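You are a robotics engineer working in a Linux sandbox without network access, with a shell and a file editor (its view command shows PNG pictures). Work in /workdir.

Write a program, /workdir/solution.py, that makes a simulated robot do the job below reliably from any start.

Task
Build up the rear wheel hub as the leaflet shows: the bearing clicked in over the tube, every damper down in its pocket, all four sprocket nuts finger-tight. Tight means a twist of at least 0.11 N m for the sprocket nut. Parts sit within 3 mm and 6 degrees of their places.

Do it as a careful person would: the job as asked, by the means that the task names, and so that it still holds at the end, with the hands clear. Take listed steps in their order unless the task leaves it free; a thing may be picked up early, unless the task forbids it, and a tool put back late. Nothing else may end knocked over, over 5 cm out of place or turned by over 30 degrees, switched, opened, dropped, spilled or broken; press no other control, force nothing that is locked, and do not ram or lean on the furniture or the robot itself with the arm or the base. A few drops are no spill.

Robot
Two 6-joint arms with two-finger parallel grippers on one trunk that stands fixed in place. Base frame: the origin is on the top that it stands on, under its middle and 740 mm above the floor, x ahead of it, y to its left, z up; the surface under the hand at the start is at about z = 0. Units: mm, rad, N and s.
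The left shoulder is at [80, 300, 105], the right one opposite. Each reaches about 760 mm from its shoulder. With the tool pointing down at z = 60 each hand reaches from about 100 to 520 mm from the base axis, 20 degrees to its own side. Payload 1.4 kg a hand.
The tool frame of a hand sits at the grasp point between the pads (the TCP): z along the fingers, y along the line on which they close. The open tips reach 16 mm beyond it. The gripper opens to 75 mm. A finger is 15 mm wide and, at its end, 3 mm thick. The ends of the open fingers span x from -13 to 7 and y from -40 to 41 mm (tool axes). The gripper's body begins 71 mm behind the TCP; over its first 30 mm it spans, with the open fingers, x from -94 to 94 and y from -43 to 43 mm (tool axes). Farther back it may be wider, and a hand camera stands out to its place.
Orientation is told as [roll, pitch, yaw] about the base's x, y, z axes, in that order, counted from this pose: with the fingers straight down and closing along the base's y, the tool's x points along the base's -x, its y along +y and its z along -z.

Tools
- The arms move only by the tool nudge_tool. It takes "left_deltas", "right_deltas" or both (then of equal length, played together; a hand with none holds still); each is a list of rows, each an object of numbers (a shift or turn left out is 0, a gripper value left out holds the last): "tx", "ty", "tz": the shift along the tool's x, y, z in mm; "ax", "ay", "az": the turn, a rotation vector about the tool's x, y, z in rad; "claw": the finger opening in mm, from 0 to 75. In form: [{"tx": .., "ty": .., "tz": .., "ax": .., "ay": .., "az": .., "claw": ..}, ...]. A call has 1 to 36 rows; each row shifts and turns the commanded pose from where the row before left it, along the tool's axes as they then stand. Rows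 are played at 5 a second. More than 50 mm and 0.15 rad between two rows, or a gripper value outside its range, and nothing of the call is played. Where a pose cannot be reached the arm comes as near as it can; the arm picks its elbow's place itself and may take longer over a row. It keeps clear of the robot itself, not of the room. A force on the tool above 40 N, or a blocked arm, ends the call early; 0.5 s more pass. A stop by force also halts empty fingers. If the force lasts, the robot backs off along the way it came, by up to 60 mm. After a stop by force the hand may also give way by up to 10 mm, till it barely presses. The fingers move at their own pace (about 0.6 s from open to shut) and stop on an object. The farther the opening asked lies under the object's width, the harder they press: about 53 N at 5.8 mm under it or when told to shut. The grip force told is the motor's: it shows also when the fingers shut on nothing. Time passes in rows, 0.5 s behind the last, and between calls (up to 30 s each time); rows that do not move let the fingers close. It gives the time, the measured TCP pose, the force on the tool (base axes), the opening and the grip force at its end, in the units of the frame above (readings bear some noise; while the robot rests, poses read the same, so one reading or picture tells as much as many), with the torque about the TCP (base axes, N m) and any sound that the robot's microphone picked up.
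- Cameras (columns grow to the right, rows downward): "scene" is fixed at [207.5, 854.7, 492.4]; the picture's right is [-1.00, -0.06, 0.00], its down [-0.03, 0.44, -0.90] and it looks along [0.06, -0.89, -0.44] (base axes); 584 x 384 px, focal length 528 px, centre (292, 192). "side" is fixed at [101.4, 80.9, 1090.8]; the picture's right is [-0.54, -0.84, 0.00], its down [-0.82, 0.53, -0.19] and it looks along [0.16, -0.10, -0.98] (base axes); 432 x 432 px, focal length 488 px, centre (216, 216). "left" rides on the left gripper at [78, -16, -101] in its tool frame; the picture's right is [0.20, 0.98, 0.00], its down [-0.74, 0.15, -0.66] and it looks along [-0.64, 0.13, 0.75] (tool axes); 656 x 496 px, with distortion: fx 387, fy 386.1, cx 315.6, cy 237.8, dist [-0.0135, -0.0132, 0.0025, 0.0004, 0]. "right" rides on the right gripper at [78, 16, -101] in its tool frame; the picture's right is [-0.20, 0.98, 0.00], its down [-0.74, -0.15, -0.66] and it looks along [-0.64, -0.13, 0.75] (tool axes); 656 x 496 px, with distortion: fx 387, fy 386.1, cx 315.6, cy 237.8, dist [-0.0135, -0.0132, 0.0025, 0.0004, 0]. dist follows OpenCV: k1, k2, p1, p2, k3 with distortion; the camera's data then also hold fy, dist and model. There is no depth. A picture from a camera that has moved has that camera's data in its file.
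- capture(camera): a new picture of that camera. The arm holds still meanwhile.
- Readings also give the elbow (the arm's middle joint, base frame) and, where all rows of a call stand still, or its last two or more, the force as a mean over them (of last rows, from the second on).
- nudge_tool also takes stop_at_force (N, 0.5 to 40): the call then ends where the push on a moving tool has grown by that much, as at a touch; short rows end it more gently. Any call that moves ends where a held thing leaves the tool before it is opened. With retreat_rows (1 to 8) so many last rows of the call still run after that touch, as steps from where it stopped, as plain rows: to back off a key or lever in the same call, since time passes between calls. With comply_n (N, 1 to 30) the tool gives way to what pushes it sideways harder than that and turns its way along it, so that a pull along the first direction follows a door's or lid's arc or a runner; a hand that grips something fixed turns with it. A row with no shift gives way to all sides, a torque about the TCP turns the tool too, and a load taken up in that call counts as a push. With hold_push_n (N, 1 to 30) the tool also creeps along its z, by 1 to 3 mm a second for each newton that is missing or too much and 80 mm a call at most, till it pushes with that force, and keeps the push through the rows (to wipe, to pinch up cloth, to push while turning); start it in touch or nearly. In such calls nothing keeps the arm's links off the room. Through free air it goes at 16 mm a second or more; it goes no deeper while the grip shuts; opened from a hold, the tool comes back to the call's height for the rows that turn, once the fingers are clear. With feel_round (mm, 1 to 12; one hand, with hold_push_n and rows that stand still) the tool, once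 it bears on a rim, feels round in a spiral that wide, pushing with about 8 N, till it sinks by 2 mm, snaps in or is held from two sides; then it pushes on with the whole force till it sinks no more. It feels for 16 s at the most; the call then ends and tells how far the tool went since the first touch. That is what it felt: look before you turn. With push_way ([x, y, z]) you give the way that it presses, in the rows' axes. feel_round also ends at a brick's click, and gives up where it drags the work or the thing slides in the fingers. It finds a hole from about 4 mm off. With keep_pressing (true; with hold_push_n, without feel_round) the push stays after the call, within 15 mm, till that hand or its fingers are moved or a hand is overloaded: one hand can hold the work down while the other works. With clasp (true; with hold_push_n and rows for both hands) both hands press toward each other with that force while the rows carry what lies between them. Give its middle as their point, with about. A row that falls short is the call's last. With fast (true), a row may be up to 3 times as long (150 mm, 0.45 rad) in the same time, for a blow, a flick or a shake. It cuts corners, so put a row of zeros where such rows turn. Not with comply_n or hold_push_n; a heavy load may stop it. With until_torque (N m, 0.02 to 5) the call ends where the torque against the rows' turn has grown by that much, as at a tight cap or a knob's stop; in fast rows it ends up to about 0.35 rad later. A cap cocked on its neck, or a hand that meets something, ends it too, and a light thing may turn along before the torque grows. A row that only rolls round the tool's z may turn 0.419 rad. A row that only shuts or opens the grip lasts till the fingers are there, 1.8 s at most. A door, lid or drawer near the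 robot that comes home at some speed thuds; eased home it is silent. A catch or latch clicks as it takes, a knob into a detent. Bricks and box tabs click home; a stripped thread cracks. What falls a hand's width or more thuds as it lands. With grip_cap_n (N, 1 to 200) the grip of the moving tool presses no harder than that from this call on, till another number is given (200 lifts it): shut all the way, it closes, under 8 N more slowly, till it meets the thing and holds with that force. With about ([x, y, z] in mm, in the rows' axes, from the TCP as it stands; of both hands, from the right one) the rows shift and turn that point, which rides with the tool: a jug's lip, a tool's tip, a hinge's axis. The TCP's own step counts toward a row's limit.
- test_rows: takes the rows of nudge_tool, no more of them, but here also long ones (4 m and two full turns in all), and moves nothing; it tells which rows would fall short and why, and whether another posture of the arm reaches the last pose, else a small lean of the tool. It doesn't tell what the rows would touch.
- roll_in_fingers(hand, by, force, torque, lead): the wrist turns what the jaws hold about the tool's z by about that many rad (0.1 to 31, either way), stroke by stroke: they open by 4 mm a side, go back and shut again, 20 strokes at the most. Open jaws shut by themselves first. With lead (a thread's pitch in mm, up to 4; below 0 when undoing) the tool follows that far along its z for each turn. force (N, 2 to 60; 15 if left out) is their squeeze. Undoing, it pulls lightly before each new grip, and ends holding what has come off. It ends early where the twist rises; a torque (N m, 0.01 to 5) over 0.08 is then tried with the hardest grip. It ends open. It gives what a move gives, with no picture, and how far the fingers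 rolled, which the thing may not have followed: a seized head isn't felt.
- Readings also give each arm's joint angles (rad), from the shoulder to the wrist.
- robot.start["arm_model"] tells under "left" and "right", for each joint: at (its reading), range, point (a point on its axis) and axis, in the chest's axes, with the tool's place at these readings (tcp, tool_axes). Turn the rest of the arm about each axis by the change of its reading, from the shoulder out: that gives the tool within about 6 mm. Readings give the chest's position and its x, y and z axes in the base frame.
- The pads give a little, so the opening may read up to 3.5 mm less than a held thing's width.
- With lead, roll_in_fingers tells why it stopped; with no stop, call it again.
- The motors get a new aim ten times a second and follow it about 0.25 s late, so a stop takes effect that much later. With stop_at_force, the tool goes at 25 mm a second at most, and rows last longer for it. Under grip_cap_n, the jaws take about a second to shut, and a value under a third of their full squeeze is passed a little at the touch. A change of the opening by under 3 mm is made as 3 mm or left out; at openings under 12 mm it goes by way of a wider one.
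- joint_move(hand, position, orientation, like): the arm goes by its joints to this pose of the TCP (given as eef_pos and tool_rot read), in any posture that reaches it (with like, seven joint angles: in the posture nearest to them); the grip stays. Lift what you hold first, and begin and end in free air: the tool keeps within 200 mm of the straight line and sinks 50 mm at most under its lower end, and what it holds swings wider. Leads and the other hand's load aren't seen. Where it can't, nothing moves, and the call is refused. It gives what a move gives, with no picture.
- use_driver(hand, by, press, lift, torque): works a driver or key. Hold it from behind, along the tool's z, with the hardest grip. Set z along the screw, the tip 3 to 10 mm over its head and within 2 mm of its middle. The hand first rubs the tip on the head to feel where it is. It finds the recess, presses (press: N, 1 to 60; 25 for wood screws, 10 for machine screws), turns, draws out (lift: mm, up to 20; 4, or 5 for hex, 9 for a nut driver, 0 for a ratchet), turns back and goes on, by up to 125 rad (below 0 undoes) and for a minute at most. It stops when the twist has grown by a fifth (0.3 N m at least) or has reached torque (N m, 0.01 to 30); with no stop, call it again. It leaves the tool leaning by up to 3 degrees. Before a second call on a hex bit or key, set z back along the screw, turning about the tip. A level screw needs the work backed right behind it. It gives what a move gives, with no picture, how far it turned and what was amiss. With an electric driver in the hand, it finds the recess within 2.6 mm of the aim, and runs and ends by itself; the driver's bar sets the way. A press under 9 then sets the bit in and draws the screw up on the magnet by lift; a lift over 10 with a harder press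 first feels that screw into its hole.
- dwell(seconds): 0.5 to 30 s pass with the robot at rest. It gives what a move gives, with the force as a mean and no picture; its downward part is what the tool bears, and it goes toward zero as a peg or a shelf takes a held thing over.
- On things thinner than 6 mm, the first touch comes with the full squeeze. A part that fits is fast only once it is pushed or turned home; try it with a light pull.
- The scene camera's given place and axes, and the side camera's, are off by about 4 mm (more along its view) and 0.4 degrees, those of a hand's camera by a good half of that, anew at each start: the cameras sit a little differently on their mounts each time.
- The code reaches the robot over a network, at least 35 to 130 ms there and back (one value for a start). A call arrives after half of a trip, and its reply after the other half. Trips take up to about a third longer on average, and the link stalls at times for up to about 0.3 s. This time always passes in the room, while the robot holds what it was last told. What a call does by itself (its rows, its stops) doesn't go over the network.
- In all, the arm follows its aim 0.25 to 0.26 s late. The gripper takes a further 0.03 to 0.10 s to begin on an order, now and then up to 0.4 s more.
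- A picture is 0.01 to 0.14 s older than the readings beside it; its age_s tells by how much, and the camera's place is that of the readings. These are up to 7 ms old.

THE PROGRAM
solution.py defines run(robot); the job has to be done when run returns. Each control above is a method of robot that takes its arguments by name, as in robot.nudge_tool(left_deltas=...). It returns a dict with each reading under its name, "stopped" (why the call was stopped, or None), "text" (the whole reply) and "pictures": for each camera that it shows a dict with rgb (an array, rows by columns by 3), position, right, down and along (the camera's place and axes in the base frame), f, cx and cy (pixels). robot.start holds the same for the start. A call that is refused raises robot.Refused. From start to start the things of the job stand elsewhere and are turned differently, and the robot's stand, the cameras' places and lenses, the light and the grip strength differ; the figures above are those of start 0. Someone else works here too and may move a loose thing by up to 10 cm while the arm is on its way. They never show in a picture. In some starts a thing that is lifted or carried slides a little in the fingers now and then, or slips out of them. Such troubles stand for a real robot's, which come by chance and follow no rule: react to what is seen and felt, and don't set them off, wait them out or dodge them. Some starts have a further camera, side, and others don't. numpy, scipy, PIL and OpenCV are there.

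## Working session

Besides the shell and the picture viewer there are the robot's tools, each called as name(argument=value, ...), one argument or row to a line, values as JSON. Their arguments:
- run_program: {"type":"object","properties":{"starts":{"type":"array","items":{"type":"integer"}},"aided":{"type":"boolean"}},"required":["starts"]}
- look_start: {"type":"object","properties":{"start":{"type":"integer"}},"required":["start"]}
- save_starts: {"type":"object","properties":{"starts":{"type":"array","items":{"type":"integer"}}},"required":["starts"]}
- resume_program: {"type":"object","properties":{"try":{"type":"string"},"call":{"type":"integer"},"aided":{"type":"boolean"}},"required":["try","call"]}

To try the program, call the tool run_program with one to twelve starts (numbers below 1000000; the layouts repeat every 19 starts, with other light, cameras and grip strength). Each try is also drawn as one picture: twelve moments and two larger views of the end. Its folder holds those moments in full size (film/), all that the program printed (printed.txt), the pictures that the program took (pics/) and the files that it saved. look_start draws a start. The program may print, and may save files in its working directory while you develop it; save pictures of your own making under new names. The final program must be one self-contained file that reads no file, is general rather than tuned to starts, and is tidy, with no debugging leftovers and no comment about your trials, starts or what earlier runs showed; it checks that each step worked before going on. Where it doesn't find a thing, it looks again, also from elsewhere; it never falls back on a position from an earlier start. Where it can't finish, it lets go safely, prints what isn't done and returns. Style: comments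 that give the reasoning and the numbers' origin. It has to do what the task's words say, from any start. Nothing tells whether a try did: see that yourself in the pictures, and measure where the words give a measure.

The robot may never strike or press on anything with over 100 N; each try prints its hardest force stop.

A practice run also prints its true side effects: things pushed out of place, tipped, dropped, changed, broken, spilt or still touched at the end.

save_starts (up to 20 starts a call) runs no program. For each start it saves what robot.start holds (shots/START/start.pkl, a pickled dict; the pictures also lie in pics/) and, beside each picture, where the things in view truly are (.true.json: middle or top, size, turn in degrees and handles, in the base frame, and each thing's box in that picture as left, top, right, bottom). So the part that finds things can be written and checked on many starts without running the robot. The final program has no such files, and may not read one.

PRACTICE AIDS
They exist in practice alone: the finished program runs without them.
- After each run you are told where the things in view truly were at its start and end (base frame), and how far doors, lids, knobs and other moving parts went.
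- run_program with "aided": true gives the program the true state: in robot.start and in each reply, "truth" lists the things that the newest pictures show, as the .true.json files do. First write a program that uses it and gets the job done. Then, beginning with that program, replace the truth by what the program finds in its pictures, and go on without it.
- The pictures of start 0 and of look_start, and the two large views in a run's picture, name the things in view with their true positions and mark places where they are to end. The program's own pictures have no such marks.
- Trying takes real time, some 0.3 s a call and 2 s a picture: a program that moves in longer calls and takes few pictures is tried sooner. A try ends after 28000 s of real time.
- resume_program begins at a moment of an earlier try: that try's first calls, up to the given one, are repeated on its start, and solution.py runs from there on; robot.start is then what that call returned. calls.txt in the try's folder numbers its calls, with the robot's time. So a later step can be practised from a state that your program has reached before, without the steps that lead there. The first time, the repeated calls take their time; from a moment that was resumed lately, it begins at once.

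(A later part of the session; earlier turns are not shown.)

```bash
cd /workdir && cat src/10_frames.py src/40_arm.py
```

```text
"""Builds up a rear wheel hub: tube, bearing, four dampers, carrier, sprocket, four nuts and collar.

The arms are soft and their readings are some degrees off, while the seats leave under a millimetre.
So all rests on the hand cameras, and on edge models of the things that are fitted to their pictures.

1. Both arms look over the table. The board and the big things calibrate them; then the small parts are found.
2. For each part in the leaflet's order, a planner picks the arm, the grip and the seat. A part that lies on
   its side, or that no arm can both take and seat, is first put down elsewhere.
3. A part is looked at before it is taken, in the fingers, and together with its seat. It is lowered, looked at
   and corrected until it enters, and then seen or felt to be home.
4. A nut is started on its stud, tried with a pull, run down in strokes and tightened.

A step that fails raises Trouble. The hands then get clear, seek what was lost, and go on.
"""
import copy
from collections import Counter
from contextlib import suppress
from functools import lru_cache
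from itertools import islice

import cv2
import numpy as np
from scipy.spatial import ConvexHull
from scipy.spatial.transform import Rotation

X, Y, Z = np.eye(3)
DEG = np.pi / 180


# ---------------------------------------------------------------- poses
# A pose is a 4 x 4 matrix in mm. All of these also take stacks of them.

def shift(x=0.0, y=0.0, z=0.0):
    x, y, z = np.broadcast_arrays(x, y, z)
    pose = np.zeros(x.shape + (4, 4)) + np.eye(4)
    pose[..., :3, 3] = np.stack([x, y, z], -1)
    return pose


def turn(axis, angle=1.0):
    """The turn by the rotation vector axis * angle."""
    vector = np.asarray(axis, float) * np.asarray(angle, float)[..., None]
    pose = np.zeros(vector.shape[:-1] + (4, 4)) + np.eye(4)
    pose[..., :3, :3] = Rotation.from_rotvec(vector.reshape(-1, 3)).as_matrix().reshape(vector.shape + (3,))
    return pose


def inverse(pose):
    back = np.zeros_like(pose) + np.eye(4)
    back[..., :3, :3] = np.swapaxes(pose[..., :3, :3], -1, -2)
    back[..., :3, 3] = -np.einsum("...ij,...i->...j", pose[..., :3, :3], pose[..., :3, 3])
    return back


def apply(pose, points):
    points = np.asarray(points, float)
    if pose.ndim == 2:
        return points @ pose[:3, :3].T + pose[:3, 3]
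    return points @ np.swapaxes(pose[..., :3, :3], -1, -2) + pose[..., None, :3, 3]


def place(pose):
    return pose[..., :3, 3]


def rotvec(pose):
    matrices = pose[..., :3, :3]
    return Rotation.from_matrix(matrices.reshape(-1, 3, 3)).as_rotvec().reshape(matrices.shape[:-1])


def rigid(pose):
    """The pose rid of rounding errors, which would grow threefold with each use of inverse in a loop."""
    return shift(*place(pose)) @ turn(rotvec(pose))


def moved(pose, step):
    """The pose turned about its own origin by step[:3] and shifted by step[3:], both in world axes."""
    result = turn(step[:3]) @ pose
    result[:3, 3] = place(pose) + step[3:]
    return result


def about(point, turning):
    """A turn about the origin, made about a point instead."""
    return shift(*point) @ turning @ shift(*-point)


def difference(pose, other):
    """The step that moves other to pose."""
    return np.concatenate([rotvec(pose @ inverse(other)), place(pose) - place(other)], -1)


def unit(vectors):
    return vectors / (np.linalg.norm(vectors, axis=-1, keepdims=True) + 1e-12)


def tilt_of(pose):
    return np.arccos(np.clip(pose[..., 2, 2], -1, 1))


def yaw_of(pose):
    return np.arctan2(pose[..., 1, 0] - pose[..., 0, 1], pose[..., 0, 0] + pose[..., 1, 1])


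def wrap(angle, period=2 * np.pi):
    return (angle + period / 2) % period - period / 2


# ---------------------------------------------------------------- kinematics
# Lengths and limits are those of robot.start["arm_model"]. Six angles serve both arms:
# base yaw, shoulder, elbow, wrist pitch, wrist sway (0 = straight) and roll.

UPPER_ARM, FOREARM, FOREARM_BEND, WRIST_LINK = 264.0, 252.24, 0.2402, 74.1
SHOULDER_OUT, WRIST_TO_TCP = 20.0, np.array([44.0, 0.0, 166.2])
LOWER = np.array([-2.58, -1.535, 0.42, -1.535, -1.535, -2.059])  # the elbow is kept from stretching out
UPPER = np.array([2.58, 2.059, 3.054, 1.535, 1.535, 2.059])
TOOL_DOWN = np.diag([-1.0, 1.0, -1.0, 1.0])


def arm_base(side):
    return np.array([60.0, 300.0 * side, 105.0])


def arm_points(side, q):
    """The shoulder, the elbow, the wrist's pitch joint and the wrist's middle."""
    upper, fore, wrist = q[..., 1], q[..., 1] + q[..., 2] - FOREARM_BEND, q[..., 1:4].sum(-1)
    angles = np.stack([0 * upper + np.pi / 2, upper, fore, wrist], -1)
    lengths = np.array([SHOULDER_OUT, UPPER_ARM, FOREARM, WRIST_LINK])
    out, up = np.cumsum(lengths * np.sin(angles), -1), np.cumsum(lengths * np.cos(angles), -1)
    return arm_base(side) + np.stack([out * np.cos(q[..., :1]), out * np.sin(q[..., :1]), up], -1)


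def forward(side, q):
    pose = turn(Z, q[..., 0]) @ turn(Y, q[..., 1:4].sum(-1) - np.pi) @ turn(X, q[..., 4]) @ turn(Z, q[..., 5])
    pose = pose @ TOOL_DOWN
    pose[..., :3, 3] = arm_points(side, q)[..., 3, :] + pose[..., :3, :3] @ WRIST_TO_TCP
    return pose


def backward(side, pose):
    """The joint angles for a tool pose. Out of reach the elbow comes out stretched, which LOWER rules out."""
    wrist = place(pose) - pose[..., :3, :3] @ WRIST_TO_TCP - arm_base(side)
    yaw = np.arctan2(wrist[..., 1], wrist[..., 0])
    rest = turn(Z, -yaw) @ pose @ TOOL_DOWN
    sway = -np.arcsin(np.clip(rest[..., 1, 2], -1, 1))
    pitch = np.arctan2(rest[..., 0, 2], rest[..., 2, 2]) + np.pi
    roll = np.arctan2(rest[..., 1, 0], rest[..., 1, 1])
    out = np.hypot(wrist[..., 0], wrist[..., 1]) - SHOULDER_OUT - WRIST_LINK * np.sin(pitch)
    up = wrist[..., 2] - WRIST_LINK * np.cos(pitch)
    bend = np.arccos(np.clip((out ** 2 + up ** 2 - UPPER_ARM ** 2 - FOREARM ** 2) / (2 * UPPER_ARM * FOREARM), -1, 1))
    shoulder = np.arctan2(out, up) - np.arctan2(FOREARM * np.sin(bend), UPPER_ARM + FOREARM * np.cos(bend))
    elbow = bend + FOREARM_BEND
    return np.stack([yaw, shoulder, elbow, pitch - shoulder - elbow, sway, roll], -1)


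def lifted(q, angle):
    """The arm swung up about its shoulder. That works where the wrist's limit keeps a level hand from rising."""
    return np.maximum(q - angle * np.eye(6)[1], [-9, -1.0, -9, -9, -9, -9])


def joint_room(q):
    """How far the nearest joint is from its limit, in rad; below zero the pose can't be reached."""
    return np.minimum(q - LOWER, UPPER - q).min(-1)


# ---------------------------------------------------------------- the arms
# The readings are some degrees and up to 20 mm off. An arm's errors are modelled as a shift and a turn of
# its base, an offset in each joint, sag under the links' weight, and a shift and a turn of the camera.
# All poses outside this class are true ones, in a frame in which the table is level at z = 0.

ERROR_SPREAD = np.repeat([0.02, 15.0, 0.05, 0.02, 0.006, 2.5], [3, 3, 6, 3, 3, 3])
ROW_SHIFT, ROW_TURN = 40.0, 0.14  # nudge_tool allows 50 mm and 0.15 rad in a row


class Trouble(Exception):
    """Something didn't go as planned; the step goes on from a new look."""


def step_pose(step):
    return moved(np.eye(4), step)


def weight_moments(q):
    """What the shoulder, the elbow and the wrist bear, in kg m, from rough guesses of the links' masses."""
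    wrist = 0.016 + 0.16 * np.sin(q[..., 1:4].sum(-1))
    elbow = wrist + 0.4 * np.sin(q[..., 1] + q[..., 2] - FOREARM_BEND)
    return np.stack([elbow + 0.74 * np.sin(q[..., 1]), elbow, wrist], -1)


class Arm:
    def __init__(self, robot, name):
        self.robot, self.name, self.side = robot, name, 1 if name == "left" else -1
        self.take(robot.start)
        self.aim, self.trim, self.goal = self.told, np.zeros(6), self.joints
        self.mount = inverse(self.told) @ camera_pose(robot.start["pictures"][name])
        self.fingers = inverse(self.mount)  # the tool's pose in the camera's frame
        self.casts = [colour_cast(robot.start["pictures"][name])]
        self.errors = np.zeros(len(ERROR_SPREAD))
        self.bias = np.zeros(3)  # a further shift that holds only where the hand now is
        self.held, self.hold = None, None  # the thing in the fingers, and its pose in the tool's frame
        self.heard_click = False
        self.barred = []  # joint angles that the robot wouldn't go to

    def take(self, reply):
        self.reply = reply
        self.told = shift(*reply[self.name + "_eef_pos"])
        self.told[:3, :3] = Rotation.from_euler("xyz", reply[self.name + "_tool_rot"]).as_matrix() @ TOOL_DOWN[:3, :3]
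        self.joints = backward(self.side, self.told)
        self.opening, self.twist = reply[self.name + "_gripper_width"], reply[self.name + "_ft_torque"][2]

    # ---- the model

    def footing(self, errors):
        return shift(*arm_base(self.side) + self.bias) @ step_pose(errors[:6]) @ shift(*-arm_base(self.side))

    @staticmethod
    def slack(q, errors):
        slack = np.zeros_like(q) + errors[6:12]
        slack[..., 1:4] += errors[12:15] * weight_moments(q)
        return slack

    def camera_at(self, q, errors=None):
        errors = self.errors if errors is None else errors
        return self.footing(errors) @ forward(self.side, q + self.slack(q, errors)) @ step_pose(errors[15:]) @ self.mount

    def tool_at(self, q):
        return self.camera_at(q) @ self.fingers

    def links(self, q):
        return apply(self.footing(self.errors), arm_points(self.side, q + self.slack(q, self.errors)))

    def joints_for(self, tool):
        hand = step_pose(self.errors[15:]) @ self.mount @ self.fingers
        true = q = backward(self.side, inverse(self.footing(self.errors)) @ tool @ inverse(hand))
        for _ in range(3):
            q = true - self.slack(q, self.errors)
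        # A stretched elbow stands for "out of reach", whatever its offset.
        q[..., 2] = np.where(true[..., 2] < LOWER[2] - 0.05, true[..., 2], q[..., 2])
        return q

    @property
    def tool(self):
        return self.tool_at(self.joints)

    @property
    def wanted(self):
        """The tool pose that the last move was meant to end in."""
        return self.tool_at(self.goal)

    @property
    def lag(self):
        """How far the tool stays above that pose, as it does when something holds it up."""
        return self.tool[2, 3] - self.wanted[2, 3]

    def raise_hold(self, rise):
        """Takes the held part to be higher by rise, along the camera's line of sight. Returns that shift."""
        ray = place(self.hold) - place(inverse(self.fingers))
        step = ray * rise / (self.tool[2, :3] @ ray)
        self.hold = shift(*step) @ self.hold
        return self.tool[:3, :3] @ step

    def spare(self, q):
        """The joints' room. The robot heeds their readings, but it is their true angles that meet the stops."""
        return np.minimum(joint_room(q), joint_room(q + self.slack(q, self.errors)) + 0.01)

    def leeway(self, q):
        """That room, but none near angles that are barred."""
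        return self.spare(q) * (np.abs(q[..., None, :] - np.reshape(self.barred, (-1, 6))).max(-1) > 0.2).all(-1)

    # ---- moving

    def rows_to(self, path):
        poses = np.array([self.aim] + [moved(pose, self.trim) for pose in forward(self.side, path)])
        steps = inverse(poses[:-1]) @ poses[1:]
        values = np.c_[place(steps), rotvec(steps)].tolist()
        return [dict(zip(("tx", "ty", "tz", "ax", "ay", "az"), row)) for row in values], poses[1:]

    def filled(self, corners, step=ROW_SHIFT):
        """Joint angles from the present goal through the corners, a row apart."""
        path = [self.goal]
        for corner in corners:
            fine = np.linspace(path[-1], corner, 61)
            moves = difference(forward(self.side, fine[1:]), forward(self.side, fine[:-1]))
            size = np.maximum(np.linalg.norm(moves[:, :3], axis=1) / ROW_TURN, np.linalg.norm(moves[:, 3:], axis=1) / step)
            along = np.r_[0, np.cumsum(size + 1e-9)]
            marks = np.linspace(0, along[-1], int(along[-1]) + 2)[1:]
            path += list(np.stack([np.interp(marks, along, joint) for joint in fine.T], 1))
        return np.array(path[1:])

    def play(self, path, claws=None, **options):
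        """Plays one row for each set of joint angles. claws maps row numbers to openings.

        Returns False if it ended early at the torque asked for.
        """
        rows, poses = self.rows_to(path)
        for number, claw in (claws or {}).items():
            rows[number]["claw"] = float(np.clip(claw, 0, OPEN))
        for first in range(0, len(rows), 36):
            try:
                self.take(self.robot.nudge_tool(**{self.name + "_deltas": rows[first:first + 36]}, **options))
            except self.robot.Refused as refusal:
                raise Trouble(str(refusal))
            last = min(first + 36, len(rows)) - 1
            self.aim, self.goal = poses[last], path[last]
            self.heard_click |= "snap" in self.reply["text"]
            if self.reply["stopped"] or "out of reach" in self.reply["text"]:
                self.anchor()
                if "torque grew" in self.reply["text"]:
                    return False
                self.barred.append(self.joints)
                raise Trouble(self.reply["stopped"] or "the %s hand can't get there" % self.name)
        return True

    def anchor(self):
        """A stop sets the robot's command to where the tool is. After a row that fell short, a joint move on the spot does."""
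        if not self.reply["stopped"]:
            position, orientation, like = (self.reply[self.name + key] for key in ("_eef_pos", "_tool_rot", "_joint angles"))
            with suppress(self.robot.Refused):
                self.take(self.robot.joint_move(hand=self.name, position=position, orientation=orientation, like=like))
        self.aim, self.trim, self.goal = self.told, np.zeros(6), self.joints

    def can_play(self, path):
        """Asks the robot, which knows its own body better than the room's model does."""
        rows = self.rows_to(path[::-1][::len(path) // 37 + 1][::-1])[0]
        try:
            return "every row is in reach" in self.robot.test_rows(**{self.name + "_deltas": rows})["text"]
        except self.robot.Refused:
            return False

    def line(self, tool, step=15.0):
        """Joint angles along the straight way from the wanted pose to another."""
        start = self.wanted
        move = difference(tool, start)
        count = int(max(np.linalg.norm(move[:3]) / (0.9 * ROW_TURN), np.linalg.norm(move[3:]) / step)) + 1
        return self.joints_for(np.array([moved(start, move * (k + 1) / count) for k in range(count)]))

    def glide(self, tool, step=15.0, **options):
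        self.play(self.line(tool, step), **options)

    def set_claw(self, opening, **options):
        self.play(np.array([self.goal] * 2), {0: opening}, **options)

    def back_off(self, tool):
        """Glides toward a pose as far as the joints allow, and gains what then lacks of its height by the shoulder."""
        path = self.line(tool, 7.0)
        path = np.vstack([self.goal, path[np.cumprod(self.spare(path) > min(0.02, self.spare(self.goal))).astype(bool)]])
        swings = lifted(path[-1], np.arange(1, 16)[:, None] * 0.018)
        self.play(np.vstack([path, swings[self.tool_at(swings)[:, 2, 3] < tool[2, 3] + 3]])[int(len(path) > 1):])

    def find_command(self):
        """The robot's command is known only as a sum of steps. In free air the tool rests within 0.5 degrees and 4 mm of it."""
        off = difference(self.told, self.aim).reshape(2, 3)
        sizes = np.linalg.norm(off, axis=1) + 1e-9
        self.aim = moved(self.aim, (off * (1 - 0.7 * np.minimum([0.5 * DEG, 4.0] / sizes, 1))[:, None]).ravel())

    def take_up_lag(self):
        """Shifts the commands from now on by as much as the tool trails them in free air."""
        self.trim[3:] = place(self.aim) - place(self.told)

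    def settle(self, within=0.8):
        """Trims the command until the tool is where it is wanted. The joints stick by up to a millimetre."""
        for _ in range(3):
            # Friction reads as up to 0.3 N m. More is a touch far behind the fingertips.
            if np.linalg.norm(self.reply[self.name + "_ft_torque"]) > 1.2:
                self.barred.append(self.goal)
                raise Trouble("the %s hand bears on something" % self.name)
            error = difference(forward(self.side, self.goal), self.told)
            if np.linalg.norm(error[3:5]) < within and abs(error[5]) < 2 * within:
                return
            self.trim = self.trim + 0.7 * error
            self.play(self.goal[None])

    def look(self):
        picture = self.robot.capture(camera=self.name)["pictures"][self.name]
        self.told = camera_pose(picture) @ inverse(self.mount)
        self.joints = backward(self.side, self.told)
        self.casts.append(colour_cast(picture))
        return HandView(self, picture)


class HandView(View):
    def __init__(self, arm, picture):
        super().__init__(picture, None, np.median(arm.casts, axis=0))
        self.arm, self.joints, self.picture = arm, arm.joints, picture
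        self.finger_solids = finger_solids(arm.opening)
        self.behind([])

    def behind(self, things):
        """Brings the camera's pose up to date, and counts the fingers and these things as in the way."""
        self.pose = self.arm.camera_at(self.joints)
        self.tool = self.pose @ self.arm.fingers
        self.hide_behind([(self.finger_solids, self.tool)] + [(thing.kind.screen, thing.pose) for thing in things])
        self.seams = np.vstack([np.zeros((0, 2, 3))] + [apply(thing.pose, thing.kind.seams) for thing in things])
        return self

    def taken_from(self, joints):
        """The view as it would be from other joint angles, for telling what it would show."""
        other = copy.copy(self)
        other.joints = joints
        return other


class Calibration:
    """Both arms' errors, from sightings of things that stand level at a known height."""

    def __init__(self, arms):
        self.arms, self.sightings = arms, []

    def add(self, view, landmark, fit, blur=1.0):
        # What the model leaves unexplained: about 0.1 degrees and 0.4 mm at the tool, times blur.
        lever = np.eye(6)
        lever[3:, :3] = np.cross(np.eye(3), place(fit.pose) - place(view.tool)).T
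        noise = lever @ np.diag(np.repeat([0.1 * DEG * blur, 0.4 * blur], 3) ** 2) @ lever.T
        weight = np.linalg.solve(np.eye(6) + fit.information @ noise, fit.information)
        root = np.linalg.cholesky((weight + weight.T) / 2 + 1e-8 * np.eye(6)).T
        self.sightings.append((view.arm, view.joints, landmark, inverse(view.pose) @ fit.pose, root))

    def solve(self):
        """Finds the errors by least squares, and shifts and turns the landmarks on their levels along with them."""
        arms, joints, marks, seen, roots = zip(*self.sightings)
        joints, seen, roots = np.array(joints), np.array(seen), np.array(roots)
        landmarks, count = list(dict.fromkeys(marks)), len(ERROR_SPREAD)
        which, starts = np.array([landmarks.index(mark) for mark in marks]), np.array([mark.pose for mark in landmarks])
        owned = [np.array([owner is arm for owner in arms]) for arm in self.arms]
        spread = np.r_[ERROR_SPREAD, ERROR_SPREAD, np.tile([50.0, 50.0, 0.5], len(landmarks))]

        def landmark_poses(values):
            x, y, yaw = values[2 * count:].reshape(-1, 3).T
            return shift(x, y) @ starts @ turn(Z, yaw)

        def misfits(values):
            cameras = np.zeros_like(seen)
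            for k, (arm, own) in enumerate(zip(self.arms, owned)):
                if own.any():
                    cameras[own] = arm.camera_at(joints[own], values[k * count:(k + 1) * count])
            return np.einsum("nij,nj->ni", roots, difference(cameras @ seen, landmark_poses(values)[which]))

        values = np.r_[self.arms[0].errors, self.arms[1].errors, np.zeros(3 * len(landmarks))]
        for _ in range(6):
            errors = misfits(values)
            rates = np.stack([(misfits(values + 1e-3 * step) - errors) / 1e-3 for step in np.diag(spread)], -1)
            # Cauchy weights, so that a false sighting or a thing that was moved does no harm.
            sizes = (errors ** 2).sum(1)
            weights = 1 / np.sqrt(1 + sizes / max(12.0, np.median(sizes)))
            rates, errors = (rates * weights[:, None, None]).reshape(-1, len(values)), (errors * weights[:, None]).ravel()
            values -= spread * np.linalg.solve(rates.T @ rates + np.eye(len(values)), rates.T @ errors + values / spread)
        for k, arm in enumerate(self.arms):
            arm.errors = values[k * count:(k + 1) * count]
        for landmark, pose in zip(landmarks, landmark_poses(values)):
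            landmark.pose = pose
```

```bash
cd /workdir && cat src/70_hands.py src/60_room.py
```

```text
# ---------------------------------------------------------------- going about and looking

# Joint angles of the right arm from which its camera covers its half of the table; mirrored for the left.
SURVEY = np.array([[-0.1, -0.2, 1.76, 1.4, -0.42, 1.86], [0.12, -0.46, 1.98, 1.41, -0.45, 1.93],
                   [0.06, -0.33, 1.89, 1.41, 0.46, -1.03], [0.64, 0.39, 1.14, 1.12, 0.47, -1.77],
                   [0.71, 0.24, 1.29, 1.32, 0.45, -1.88], [0.0, -0.74, 1.97, 1.41, 0.17, -1.19],
                   [-0.35, -0.55, 2.02, 1.41, 0.46, -1.76]])
PARK = np.array([-0.35, -0.55, 1.9, 1.4, 0, 0])
LOOKOUT_RANGE = [-0.9, -0.8, 0.6, 0.8, -0.6, -1.95], [1.3, 0.9, 2.3, 1.47, 0.6, 1.95]
CELLS = np.array([[x, y, BOARD_TOP] for x in range(130, 551, 35) for y in range(-520, 521, 40)])  # the table within reach
FLEX = 0.3  # the joints give 2.2 N/mm and the links 7 N/mm: for each mm of lag that is read, the links bend by this


class Stuck(Exception):
    """The job can't be finished."""


def own(arm, q):
    return q * [-arm.side, 1, 1, 1, -arm.side, -arm.side]


def in_axes(pose, spread):
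    """The covariance in world axes of six deviations about and along a pose's own axes."""
    axes = np.kron(np.eye(2), pose[:3, :3])
    return axes @ np.diag(np.square(spread)) @ axes.T


def closeness(eyes, points):
    """From 0 to 1. A nut is plain to see from within 260 mm and 40 degrees of straight above."""
    distance = np.linalg.norm(points - eyes, axis=-1)
    return np.minimum(1, 260 / distance) ** 3 * np.minimum(1, (eyes - points)[..., 2] / distance / 0.75) ** 2


def sharpness(view, points):
    """How well a view shows each point and 20 mm around it, from 0 to 1."""
    return view.shows(points[:, None] + ring_points(20, 0, 6)).mean(1) ** 2 * closeness(place(view.pose), points)


class Eyes:
    """Knows what is where, and keeps that up to date."""

    def __init__(self, robot):
        self.room, self.arms = Room(), [Arm(robot, "right"), Arm(robot, "left")]
        self.samples = {}  # a view of each arm with its fingers open
        self.lost = []  # things that weren't where they were expected
        self.ghosts = []  # parts that seemed to be there from afar, and weren't from near

    # ---- going about

    def travel(self, arm, goal, opening=None):
        for other in self.arms:
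            if other is not arm:
                self.park(other)
        self.go(arm, goal, opening)

    def go(self, arm, goal, opening=None):
        arm.bias = np.zeros(3)
        for corners in islice(self.room.routes(arm, goal, max(arm.opening, opening or 0)), 8):
            path = np.vstack([arm.goal, arm.filled(corners), goal])
            arm.trim = np.zeros(6)
            if arm.can_play(path):
                arm.play(path, None if opening is None else {max(0, len(path) - 4): opening})
                return arm.find_command()
        arm.barred.append(goal)
        raise Trouble("the %s hand has no clear way" % arm.name)

    def park(self, arm):
        if np.abs(arm.goal - own(arm, PARK)).max() > 0.05:
            self.go(arm, own(arm, PARK))

    # ---- finding things

    def survey(self, wanted):
        """Calibrates both arms, and finds everything. Until then the hands stay over 150 mm up."""
        room, views = self.room, []
        for arm in self.arms:
            arm.play(arm.filled([own(arm, PARK)]), {0: OPEN})
        for swing in (0.0, 0.12, -0.12):
            for arm in self.arms:
                for q in own(arm, SURVEY + [swing, 0, 0, 0, 0, 0]):
                    arm.play(arm.filled([q]))
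                    views.append(arm.look())
                arm.play(arm.filled([own(arm, PARK)]))
                arm.fingers, self.samples[arm] = find_fingers(arm, [view.picture for view in views[-len(SURVEY):]]), views[-1]
            landmarks = calibrate(Calibration(self.arms), views)
            if len(landmarks) == 4:
                break
        else:
            raise Stuck("the board, the hub, the carrier and the sprocket aren't all to be seen")
        room.furnish(landmarks)
        room.things += find_leaflet([view.behind(room.besides(room.board, room.mat)) for view in views], room.board)
        wanted = [kind for kind in wanted if kind in RESTS]
        room.things += find_parts(views, views, room.board, room.mat, room.besides(), wanted)
        note([(thing.kind.name, thing.middle.round(), int(tilt_of(thing.pose) / DEG)) for thing in room.things])
        self.seek(list((Counter(wanted) - Counter(thing.kind for thing in room.things)).elements()), views=views)

    def look_out(self, points, need, screens):
        """Takes a free hand to where its camera shows the most of the points that need a look."""
        options = []
        for arm in (arm for arm in self.arms if not arm.held):
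            q = own(arm, self.room.chance.uniform(*LOOKOUT_RANGE, (5000, 6)))
            tools = arm.tool_at(q)
            # 105 mm clears what else lies about the table.
            q = q[(tools[:, 2, 3] > 105) & (tools[:, 2, 3] < 240) & (tools[:, 2, 2] < -0.65) & (tools[:, 0, 3] > 120) & (arm.spare(q) > 0.03)]
            cameras = arm.camera_at(q)
            x, y, z = np.moveaxis(apply(inverse(cameras), points), -1, 0)
            merit = ((np.abs(x) < 0.65 * z) & (np.abs(y + 0.2 * z) < 0.3 * z)) * closeness(place(cameras)[:, None], points) @ need
            q = q[np.argsort(-merit)[:60]]
            for joints in q[self.room.clearance(arm, q, OPEN) > 25][:20]:
                options.append((sharpness(self.samples[arm].taken_from(joints).behind(screens), points) @ need, arm, joints))
        for _, arm, joints in sorted(options, key=lambda option: -option[0])[:6]:
            try:
                self.travel(arm, joints, OPEN)
                return arm.look()
            except Trouble:
                if arm.reply["stopped"]:
                    raise
        raise Trouble("there is no place to look from")

    def look_at(self, point):
        """A view of a point on the assembly, from where a hand is if that will do."""
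        for arm in self.arms:
            view = self.samples[arm].taken_from(arm.joints).behind([])
            if arm.opening > 70 and view.framed(view.pixels(point[None]))[0] and np.linalg.norm(place(view.pose) - point) < 250:
                return arm.look()
        return self.look_out(point[None], np.ones(1), self.room.besides(*self.room.assembly))

    def seek(self, wanted, near=None, views=()):
        """Looks from ever new places for a thing of each wanted kind, first around a point. Returns the kinds not found."""
        room, wanted, views = self.room, list(wanted), list(views)
        need = np.ones(len(CELLS)) if near is None else 0.02 + np.exp(-(np.linalg.norm((CELLS - near)[:, :2], axis=1) / 110) ** 2)
        base_lost = room.base.kind in wanted
        for view in views if wanted else []:
            need *= 1 - 0.8 * sharpness(view.behind(room.besides()), CELLS)
        for look in range(22):
            if wanted and near is not None and near[2] > 45 and not base_lost:
                self.seek_on_top(wanted, near, look)
            if not wanted:
                break
            known = room.besides(*(room.assembly if base_lost else []))
            view = self.look_out(CELLS, need, known).behind(known)
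            views.append(view)
            need *= 1 - 0.85 * sharpness(view, CELLS)
            levels = [room.base.level] if base_lost else [BOARD_TOP, FEET[SPROCKET], 0.0]
            found = [big_thing_in(view, kind, levels) for kind in wanted if kind not in RESTS]
            # One miss from near may be the near view's fault; two at one place aren't, unless the part is nowhere else.
            ghosts = [ghost for ghost in self.ghosts if sum(np.linalg.norm(ghost.middle - other.middle) < 12 for other in self.ghosts) > 1]
            ghosts = ghosts if look < 8 else []
            small = [kind for kind in wanted if kind in RESTS]
            found += find_parts([view], views[-6:], room.board, room.mat, known + ghosts, small, True) if small else []
            note("  seek", [kind.name for kind in wanted], view.arm.name, place(view.pose).round(), [(one.kind.name, one.middle.round(), int(tilt_of(one.pose) / DEG)) for one in found if one])
            note("view", view, *[one for one in found if one])
            for thing in filter(None, found):
                wanted.remove(thing.kind)
                if thing.kind is room.base.kind:
                    room.move_assembly(aligned(thing.kind, thing.pose, room.base.pose))
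                else:
                    room.things.append(thing)
        return wanted

    def seek_on_top(self, wanted, near, look):
        """Looks on the big things for a part that fell from near: at once on one that lay below, and later on each in turn."""
        room = self.room
        stands = sorted([room.base] + room.loose(CARRIER, SPROCKET), key=lambda thing: np.linalg.norm((thing.middle - near)[:2]))
        below = np.linalg.norm((stands[0].middle - near)[:2]) < 100
        if look % 2 == 0 and (below or look > 2):
            stand = stands[0 if look < 6 else look // 2 % len(stands)]
            top = apply(stand.pose, ring_points(55, DECKS[stand.kind], 8))
            part = fallen_on(self.look_out(top, np.ones(len(top)), []), wanted[0], stand, room.things)
            if part:
                room.things.append(part)
                wanted.pop(0)

    def lose(self, thing, why):
        """Marks a thing to be sought, and gives the step up for now."""
        self.lost.append(thing)
        if thing is not self.room.base:
            self.room.things.remove(thing)
        raise Trouble("the %s %s" % (thing.kind.name, why))

    # ---- seeing from near

    def heed_board(self, view, point):
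        """Shifts the arm's model to suit the board's edge near a point. A finger may have a millimetre to spare there."""
        board = self.room.board
        edges = BOARD_RIM[::3][np.linalg.norm(apply(board.pose, BOARD_RIM[::3, :3]) - point, axis=1) < 90]
        if abs(beyond_board(board, point)) < 40 and len(edges):
            shape = Shape([edges])
            start = slid(shape, board.pose, view.behind(self.room.besides()), 14, 1.5)[1]
            fit = Fit(shape, start, [view], [1e-4, 1e-4, 1e-4, 3, 3, 0.05], (5, 3, 2), board.pose)
            if fit.share > 0.5 and fit.count > 12:
                view.arm.bias = view.arm.bias + place(board.pose) - place(fit.pose)
            note("  board", round(fit.share, 2), round(fit.count), view.arm.bias)

    def see_part(self, part, view):
        """Brings a loose part's pose up to date."""
        kind, shape, board = part.kind, part.kind.shape, self.room.board
        self.heed_board(view, part.middle)
        if view.behind(self.room.besides(part)).shows(apply(part.pose, kind.points)).mean() < 0.3:
            return  # it is hidden from here, so the fingers will have to tell
        if kind in RESTS:
            seen = polished([part], [view], board)
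            if not seen or seen.contrast < 0.66:
                # Some sides of a part show few edges, so what was seen from other sides isn't given up lightly.
                other = polished(sightings_at(view, part.middle, [kind], board, True)[:2], [view], board)
                note("   other", seen and (round(seen.score), round(seen.contrast, 2)), other and (round(other.score), round(other.contrast, 2), int(tilt_of(other.pose) / DEG)))
                seen = other if not seen or other and other.score > 1.3 * max(seen.score, 0) + 10 else seen
            note("  see", kind.name, seen and (round(seen.score), round(seen.contrast, 2), seen.flat, difference(seen.pose, part.pose) * [57, 57, 57, 1, 1, 1], "z", seen.pose[2, 3]))
            note("view", view, seen or part)
            if not seen or seen.contrast < (0.46 if looks_like(kind, seen.pose, view) else 0.72):
                self.ghosts.append(part)
                self.lose(part, "isn't where it was")
            part.pose, part.flat = seen.pose, seen.flat
        else:
            expected, give = (levelled(part.pose, part.level), 0.003) if part.flat else (part.pose, 0.05)
            fit = Fit(shape, slid(shape, part.pose, view, 14, 1.5)[1], [view], [give, give, 0.05, 5, 5, 1.5], (4, 3, 2, 2), expected)
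            note("  see", kind.name, fit.share, fit.count, difference(fit.pose, part.pose) * [57, 57, 57, 1, 1, 1])
            note("view", view, Thing(kind, fit.pose))
            if fit.share < 0.55:
                self.lose(part, "isn't where it was")
            part.pose = fit.pose

    def see_held(self, plan, view, doubt=0.6):
        """Brings the pose of the part in the fingers up to date. It may have tipped about the pads, or slid.

        doubt: 1 just after the grasp, and less later, or the picture's bias in distance would add up.
        """
        arm, part, shape = plan.arm, plan.part, plan.part.kind.shape
        view.behind(self.room.assembly)

        def fitted(tips, reach, spread):
            poses = [view.tool @ about(plan.grip.pad, turn(Y, tip * DEG)) @ arm.hold for tip in tips]
            starts = [slid(shape, pose, view, reach, reach / 16 + 0.5, level=False)[1] for pose in poses]
            return likeliest(shape, starts, view, in_axes(view.tool, spread), poses)

        fit = fitted([0], 8, [0.02, 0.05, 0.05, 2 * doubt, 0.55, 0.7 * doubt])
        if fit.contrast < 0.62 or fit.share < 0.5:
            wide = fitted([0, -5, 5, -10, 10, -17, 17, -26, 26], 24, [0.05, 0.08, 0.1, 3, 1, 2.5])
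            note("  wide", round(fit.share, 2), round(fit.score), round(fit.contrast, 2), "->", round(wide.share, 2), round(wide.score), round(wide.contrast, 2))
            # Over a seat a false fit can borrow the seat's edges, but it finds no larger share of the part's.
            if wide.score > 1.2 * fit.score + 10 and wide.share > fit.share + 0.08 and wide.contrast > min(0.6, fit.contrast + 0.15):
                fit = wide
        note("  held", part.kind.name, round(fit.share, 2), round(fit.score), round(fit.contrast, 2), difference(inverse(view.tool) @ fit.pose, arm.hold) * [57, 57, 57, 1, 1, 1], arm.opening)
        note("view", view, Thing(part.kind, fit.pose))
        if fit.contrast < (0.35 if shape.dark else 0.42):
            raise Trouble("the %s doesn't show in the fingers" % part.kind.name)
        part.pose, arm.hold = fit.pose, rigid(inverse(view.tool) @ fit.pose)

    def fit_base(self, view, flex=0.0):
        """Where the base shows. flex: how far the arm is bent up by a touch, which its readings don't tell."""
        room, base = self.room, self.room.base
        view.behind(room.besides(*room.assembly[:room.assembly.index(base) + 1]))
        expected = shift(z=-flex) @ levelled(base.pose, base.level)
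        give, shape, last = 0.003 + 0.008 * abs(flex), base.kind.shape, shift(z=-flex) @ base.pose
        # A carrier in the fingers hides nearly all of the hub; what little shows can't tell that it has gone.
        plain = len(view.edges_of(shape, last)) > 24
        # Where it isn't as last seen, the hand may have shoved it, turned it or tipped it.
        for reach, yaws, tip in [(8, [0], 0), (24, range(-12, 13, 3), 0.02)] if plain else [(2, [0], 0)]:
            starts = [slid(shape, last @ turn(Z, yaw * DEG), view, reach, reach / 16 + 0.5) for yaw in yaws]
            spread = [give + tip, give + tip, 0.03 + 3 * tip, 3, 3, 0.7 + abs(flex) + 50 * tip]
            fit = Fit(shape, max(starts, key=lambda start: start[0])[1], [view], spread, (4, 3, 2, 2), expected)
            note("  base", base.kind.name, round(fit.share, 2), round(fit.count), difference(fit.pose, levelled(base.pose, base.level)) * [57, 57, 57, 1, 1, 1])
            note("view", view, Thing(base.kind, fit.pose))
            if fit.share > 0.5 and fit.count > 4:
                return fit.pose
        if plain:
            self.lose(base, "isn't where it was")
        return last

    def see_base(self, view):
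        self.room.move_assembly(self.fit_base(view))

    def see_seated(self, plan):
        """Finds a part in its seat: how far above home it stands, and its tilt. Both are None if it doesn't show."""
        part, seat, shape = plan.part, plan.seat, plan.part.kind.shape
        view = self.look_at(apply(self.room.base.pose @ plan.end, part.kind.middle * [1, 1, 0]))
        self.see_base(view)
        view.behind(self.room.besides(part))
        home = self.room.base.pose @ shift(z=-seat.depth) @ plan.end
        fit = likeliest(shape, list(shift(z=np.arange(0, seat.depth + 1, 2.5)) @ home), view, [0.02, 0.02, 0.03, 0.6, 0.6, 2])
        if fit.contrast < 0.6 or fit.share < 0.55:
            middle = apply(home, part.kind.middle)
            cocked = [slid(shape, shift(z=high) @ about(middle, turn(axis, tilt * DEG)) @ home, view, 8, 1.5)[1]
                      for high in (0.3 * seat.depth, 0.7 * seat.depth) for tilt in (8, 18) for axis in ring_points(1, 0, 8)]
            free = likeliest(shape, cocked, view, [0.1, 0.1, 0.05, 2, 2, 3])
            note("  cocked?", round(fit.share, 2), round(fit.score), round(fit.contrast, 2), "->", round(free.share, 2), round(free.score), round(free.contrast, 2))
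            fit = free if free.score > 1.3 * fit.score + 15 else fit
        high, tilt = (apply(fit.pose, part.kind.middle) - apply(home, part.kind.middle))[2], tilt_of(inverse(home) @ fit.pose)
        note("  seated", part.kind.name, round(fit.share, 2), round(fit.score), round(fit.contrast, 2), "high", float(high), "tilt", float(tilt / DEG), difference(fit.pose, home)[3:5])
        note("view", view, Thing(part.kind, fit.pose))
        if fit.contrast < 0.5:
            return None, None
        part.pose = fit.pose
        return high, tilt

    def nut_depth(self, plan, guess):
        """How far a nut has gone down its stud, or None. On the stud's axis the picture tells it to 0.2 mm."""
        view = plan.arm.look()
        self.see_base(view)
        mouth = self.room.base.pose @ plan.end
        poses = [mouth @ shift(z=-guess - more) @ turn(Z, yaw * DEG) for more in (-2, -0.7, 0.7, 2) for yaw in (0, 20, 40)]
        fit = likeliest(NUT.shape, poses, view.behind([]), [0.01, 0.01, 0.2, 0.2, 0.2, 1.5])
        depth = place(mouth)[2] - place(fit.pose)[2]
        note("  nut depth", float(depth), "guess", float(guess), round(fit.share, 2), round(fit.contrast, 2), plan.arm.opening, plan.arm.twist)
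        note("view", view, Thing(NUT, fit.pose))
        return depth if fit.contrast > 0.56 else None
# ---------------------------------------------------------------- keeping clear of things

FAR = 45.0  # gaps beyond this aren't told apart
TRAVEL_GAP = 18.0  # the arm cuts corners and sags by about a centimetre
TRAVEL_FLOOR = 42.0  # with that gap, above the tallest loose part, wherever someone may have put it
FOOT = block([-40, -108, -105], [41, 108, -33])  # about the arm's base


def gap_to_self(side, q, points):
    """How far the hand's points stay off the arm's foot and its upper arm. The sizes are where test_rows balks, and 5 mm."""
    least = np.where(points[:, 0] > 35, 42, 52)  # the camera's points, and the others
    points, joints = apply(forward(side, q), points), arm_points(side, q)
    beside, upper = points - joints[..., :1, :], joints[..., 1:2, :] - joints[..., :1, :]
    along = np.clip((beside * upper).sum(-1, keepdims=True) / UPPER_ARM ** 2, 0, 1)
    return np.minimum(np.linalg.norm(beside - along * upper, axis=-1) - least, FOOT.distance(points - arm_base(side))).min(-1)


class Room:
    """All that is known to stand on the table."""

    def __init__(self):
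        self.things = [Thing(STAND, np.eye(4))]
        self.board = self.mat = None
        self.assembly = []  # the hub and what is on it, from below
        self.base = None  # the topmost big thing of the assembly, which takes the next part
        self.chance = np.random.default_rng(0)

    def furnish(self, landmarks):
        """Takes in the big things, and what goes with them."""
        self.board, self.base = landmarks[BOARD], landmarks[HUB]
        square = turn(Z, yaw_of(self.board.pose))
        self.mat = Thing(MAT, shift(*place(self.base.pose)[:2]) @ square)
        bars = Thing(BARS, shift(*place(landmarks[SPROCKET].pose)[:2], BOARD_TOP) @ square)
        self.things += [*landmarks.values(), self.mat, bars, Thing(SURROUNDINGS, self.board.pose)]
        self.assembly.append(self.base)

    def besides(self, *these):
        return [thing for thing in self.things if thing not in these]

    def loose(self, *kinds):
        return [thing for thing in self.besides(*self.assembly) if thing.kind in kinds]

    def move_assembly(self, pose):
        change = rigid(pose @ inverse(self.base.pose))
        for thing in self.assembly:
            thing.pose = change @ thing.pose

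    def gaps(self, points, without=(), floor=0.0):
        flat = points.reshape(-1, 3)
        gaps = np.minimum(flat[:, 2] - floor, 2 * FAR)
        for thing in self.besides(*without):
            corners = apply(thing.pose, thing.kind.points)
            near = np.flatnonzero(((flat > corners.min(0) - 2 * FAR) & (flat < corners.max(0) + 2 * FAR)).all(1))
            local = apply(inverse(thing.pose), flat[near])
            for solid in thing.kind.bulk:
                close = np.linalg.norm(local - solid.middle, axis=1) - solid.radius < gaps[near]
                gaps[near[close]] = np.minimum(gaps[near[close]], solid.distance(local[close]))
        return gaps.reshape(points.shape[:-1])

    def clearance(self, arm, q, opening, without=(), load=None, floor=0.0):
        """The least gap of the hand, the forearm and a load's points, for each set of joint angles."""
        points = hand_points(arm.side, opening)
        # The robot stops short of itself by the angles that it reads, but it is the true ones that would touch.
        inner = np.minimum(gap_to_self(arm.side, q, points), gap_to_self(arm.side, q + arm.slack(q, arm.errors), points))
        # The form is known less well far from the tips: 4 mm less at 100 mm.
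        radii = 0.04 * (TIP - points[:, 2])
        points, radii = np.vstack([points, [-WRIST_TO_TCP[0], 0, -120]]), np.r_[radii, 36]
        if load is not None:
            points, radii = np.vstack([points, load]), np.r_[radii, np.zeros(len(load))]
        _, elbow, pitch, wrist = np.moveaxis(arm.links(q)[..., None, :], -3, 0)
        gaps = self.gaps(np.concatenate([apply(arm.tool_at(q), points), elbow, (elbow + pitch) / 2, pitch, wrist], -2), without, floor)
        return np.minimum(np.minimum(gaps - np.r_[radii, 55, 45, 50, 55], FAR).min(-1), inner)

    def routes(self, arm, goal, opening):
        """Ways by the joints from the arm's present goal to another, the clear and short ones first."""
        load = apply(arm.hold, arm.held.kind.points) if arm.held else None
        start, tight = arm.goal, []
        ways = [[goal]] + [[lifted(start, up), lifted(goal, down), goal] for up, down in SWINGS]
        ways += [[lifted(start, 0.3), np.r_[start[0], HIGH, start[4:]], np.r_[goal[0], HIGH, goal[4:]], lifted(goal, 0.3), goal]]
        # Where those won't do, the joints take turns in a chance order, or make a detour.
        mixes = start + (goal - start) * self.chance.random((40, 2, 6)).round() + self.chance.normal(0, 0.12, (40, 1, 6))
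        ways += [[lifted(start, 0.1), *lifted(np.clip(mix, LOWER + 0.1, UPPER - 0.1), 0.3), lifted(goal, 0.1), goal] for mix in mixes]
        for corners in ways:
            path = np.vstack([start, arm.filled(corners, 14.0)])
            gaps = self.clearance(arm, path, opening, [arm.held], load)
            heights = self.clearance(arm, path, opening, self.things, load, TRAVEL_FLOOR)
            along = np.r_[0, np.cumsum(np.linalg.norm(np.diff(place(forward(arm.side, path)), axis=0), axis=1))]
            # Both ends may be tight, but the way has to open out from them.
            lack = max((np.minimum(np.minimum(has[0] + slope * along, has[-1] + slope * (along[-1] - along)) - 2, TRAVEL_GAP) - has).max()
                       for has, slope in ((gaps, 0.15), (heights, 0.3)))
            if lack <= 0:
                yield corners
            elif gaps.min() > min(gaps[0], gaps[-1], 8) - 2:
                tight.append((lack, len(tight), corners))
        yield from (corners for _, _, corners in sorted(tight))


SWINGS = sorted(((up, down) for up in (0, 0.12, 0.25, 0.45) for down in (0, 0.12, 0.25, 0.45) if up + down), key=sum)
HIGH = [-0.45, 1.8, 1.35]  # shoulder, elbow and wrist with the tips some 220 mm up
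```

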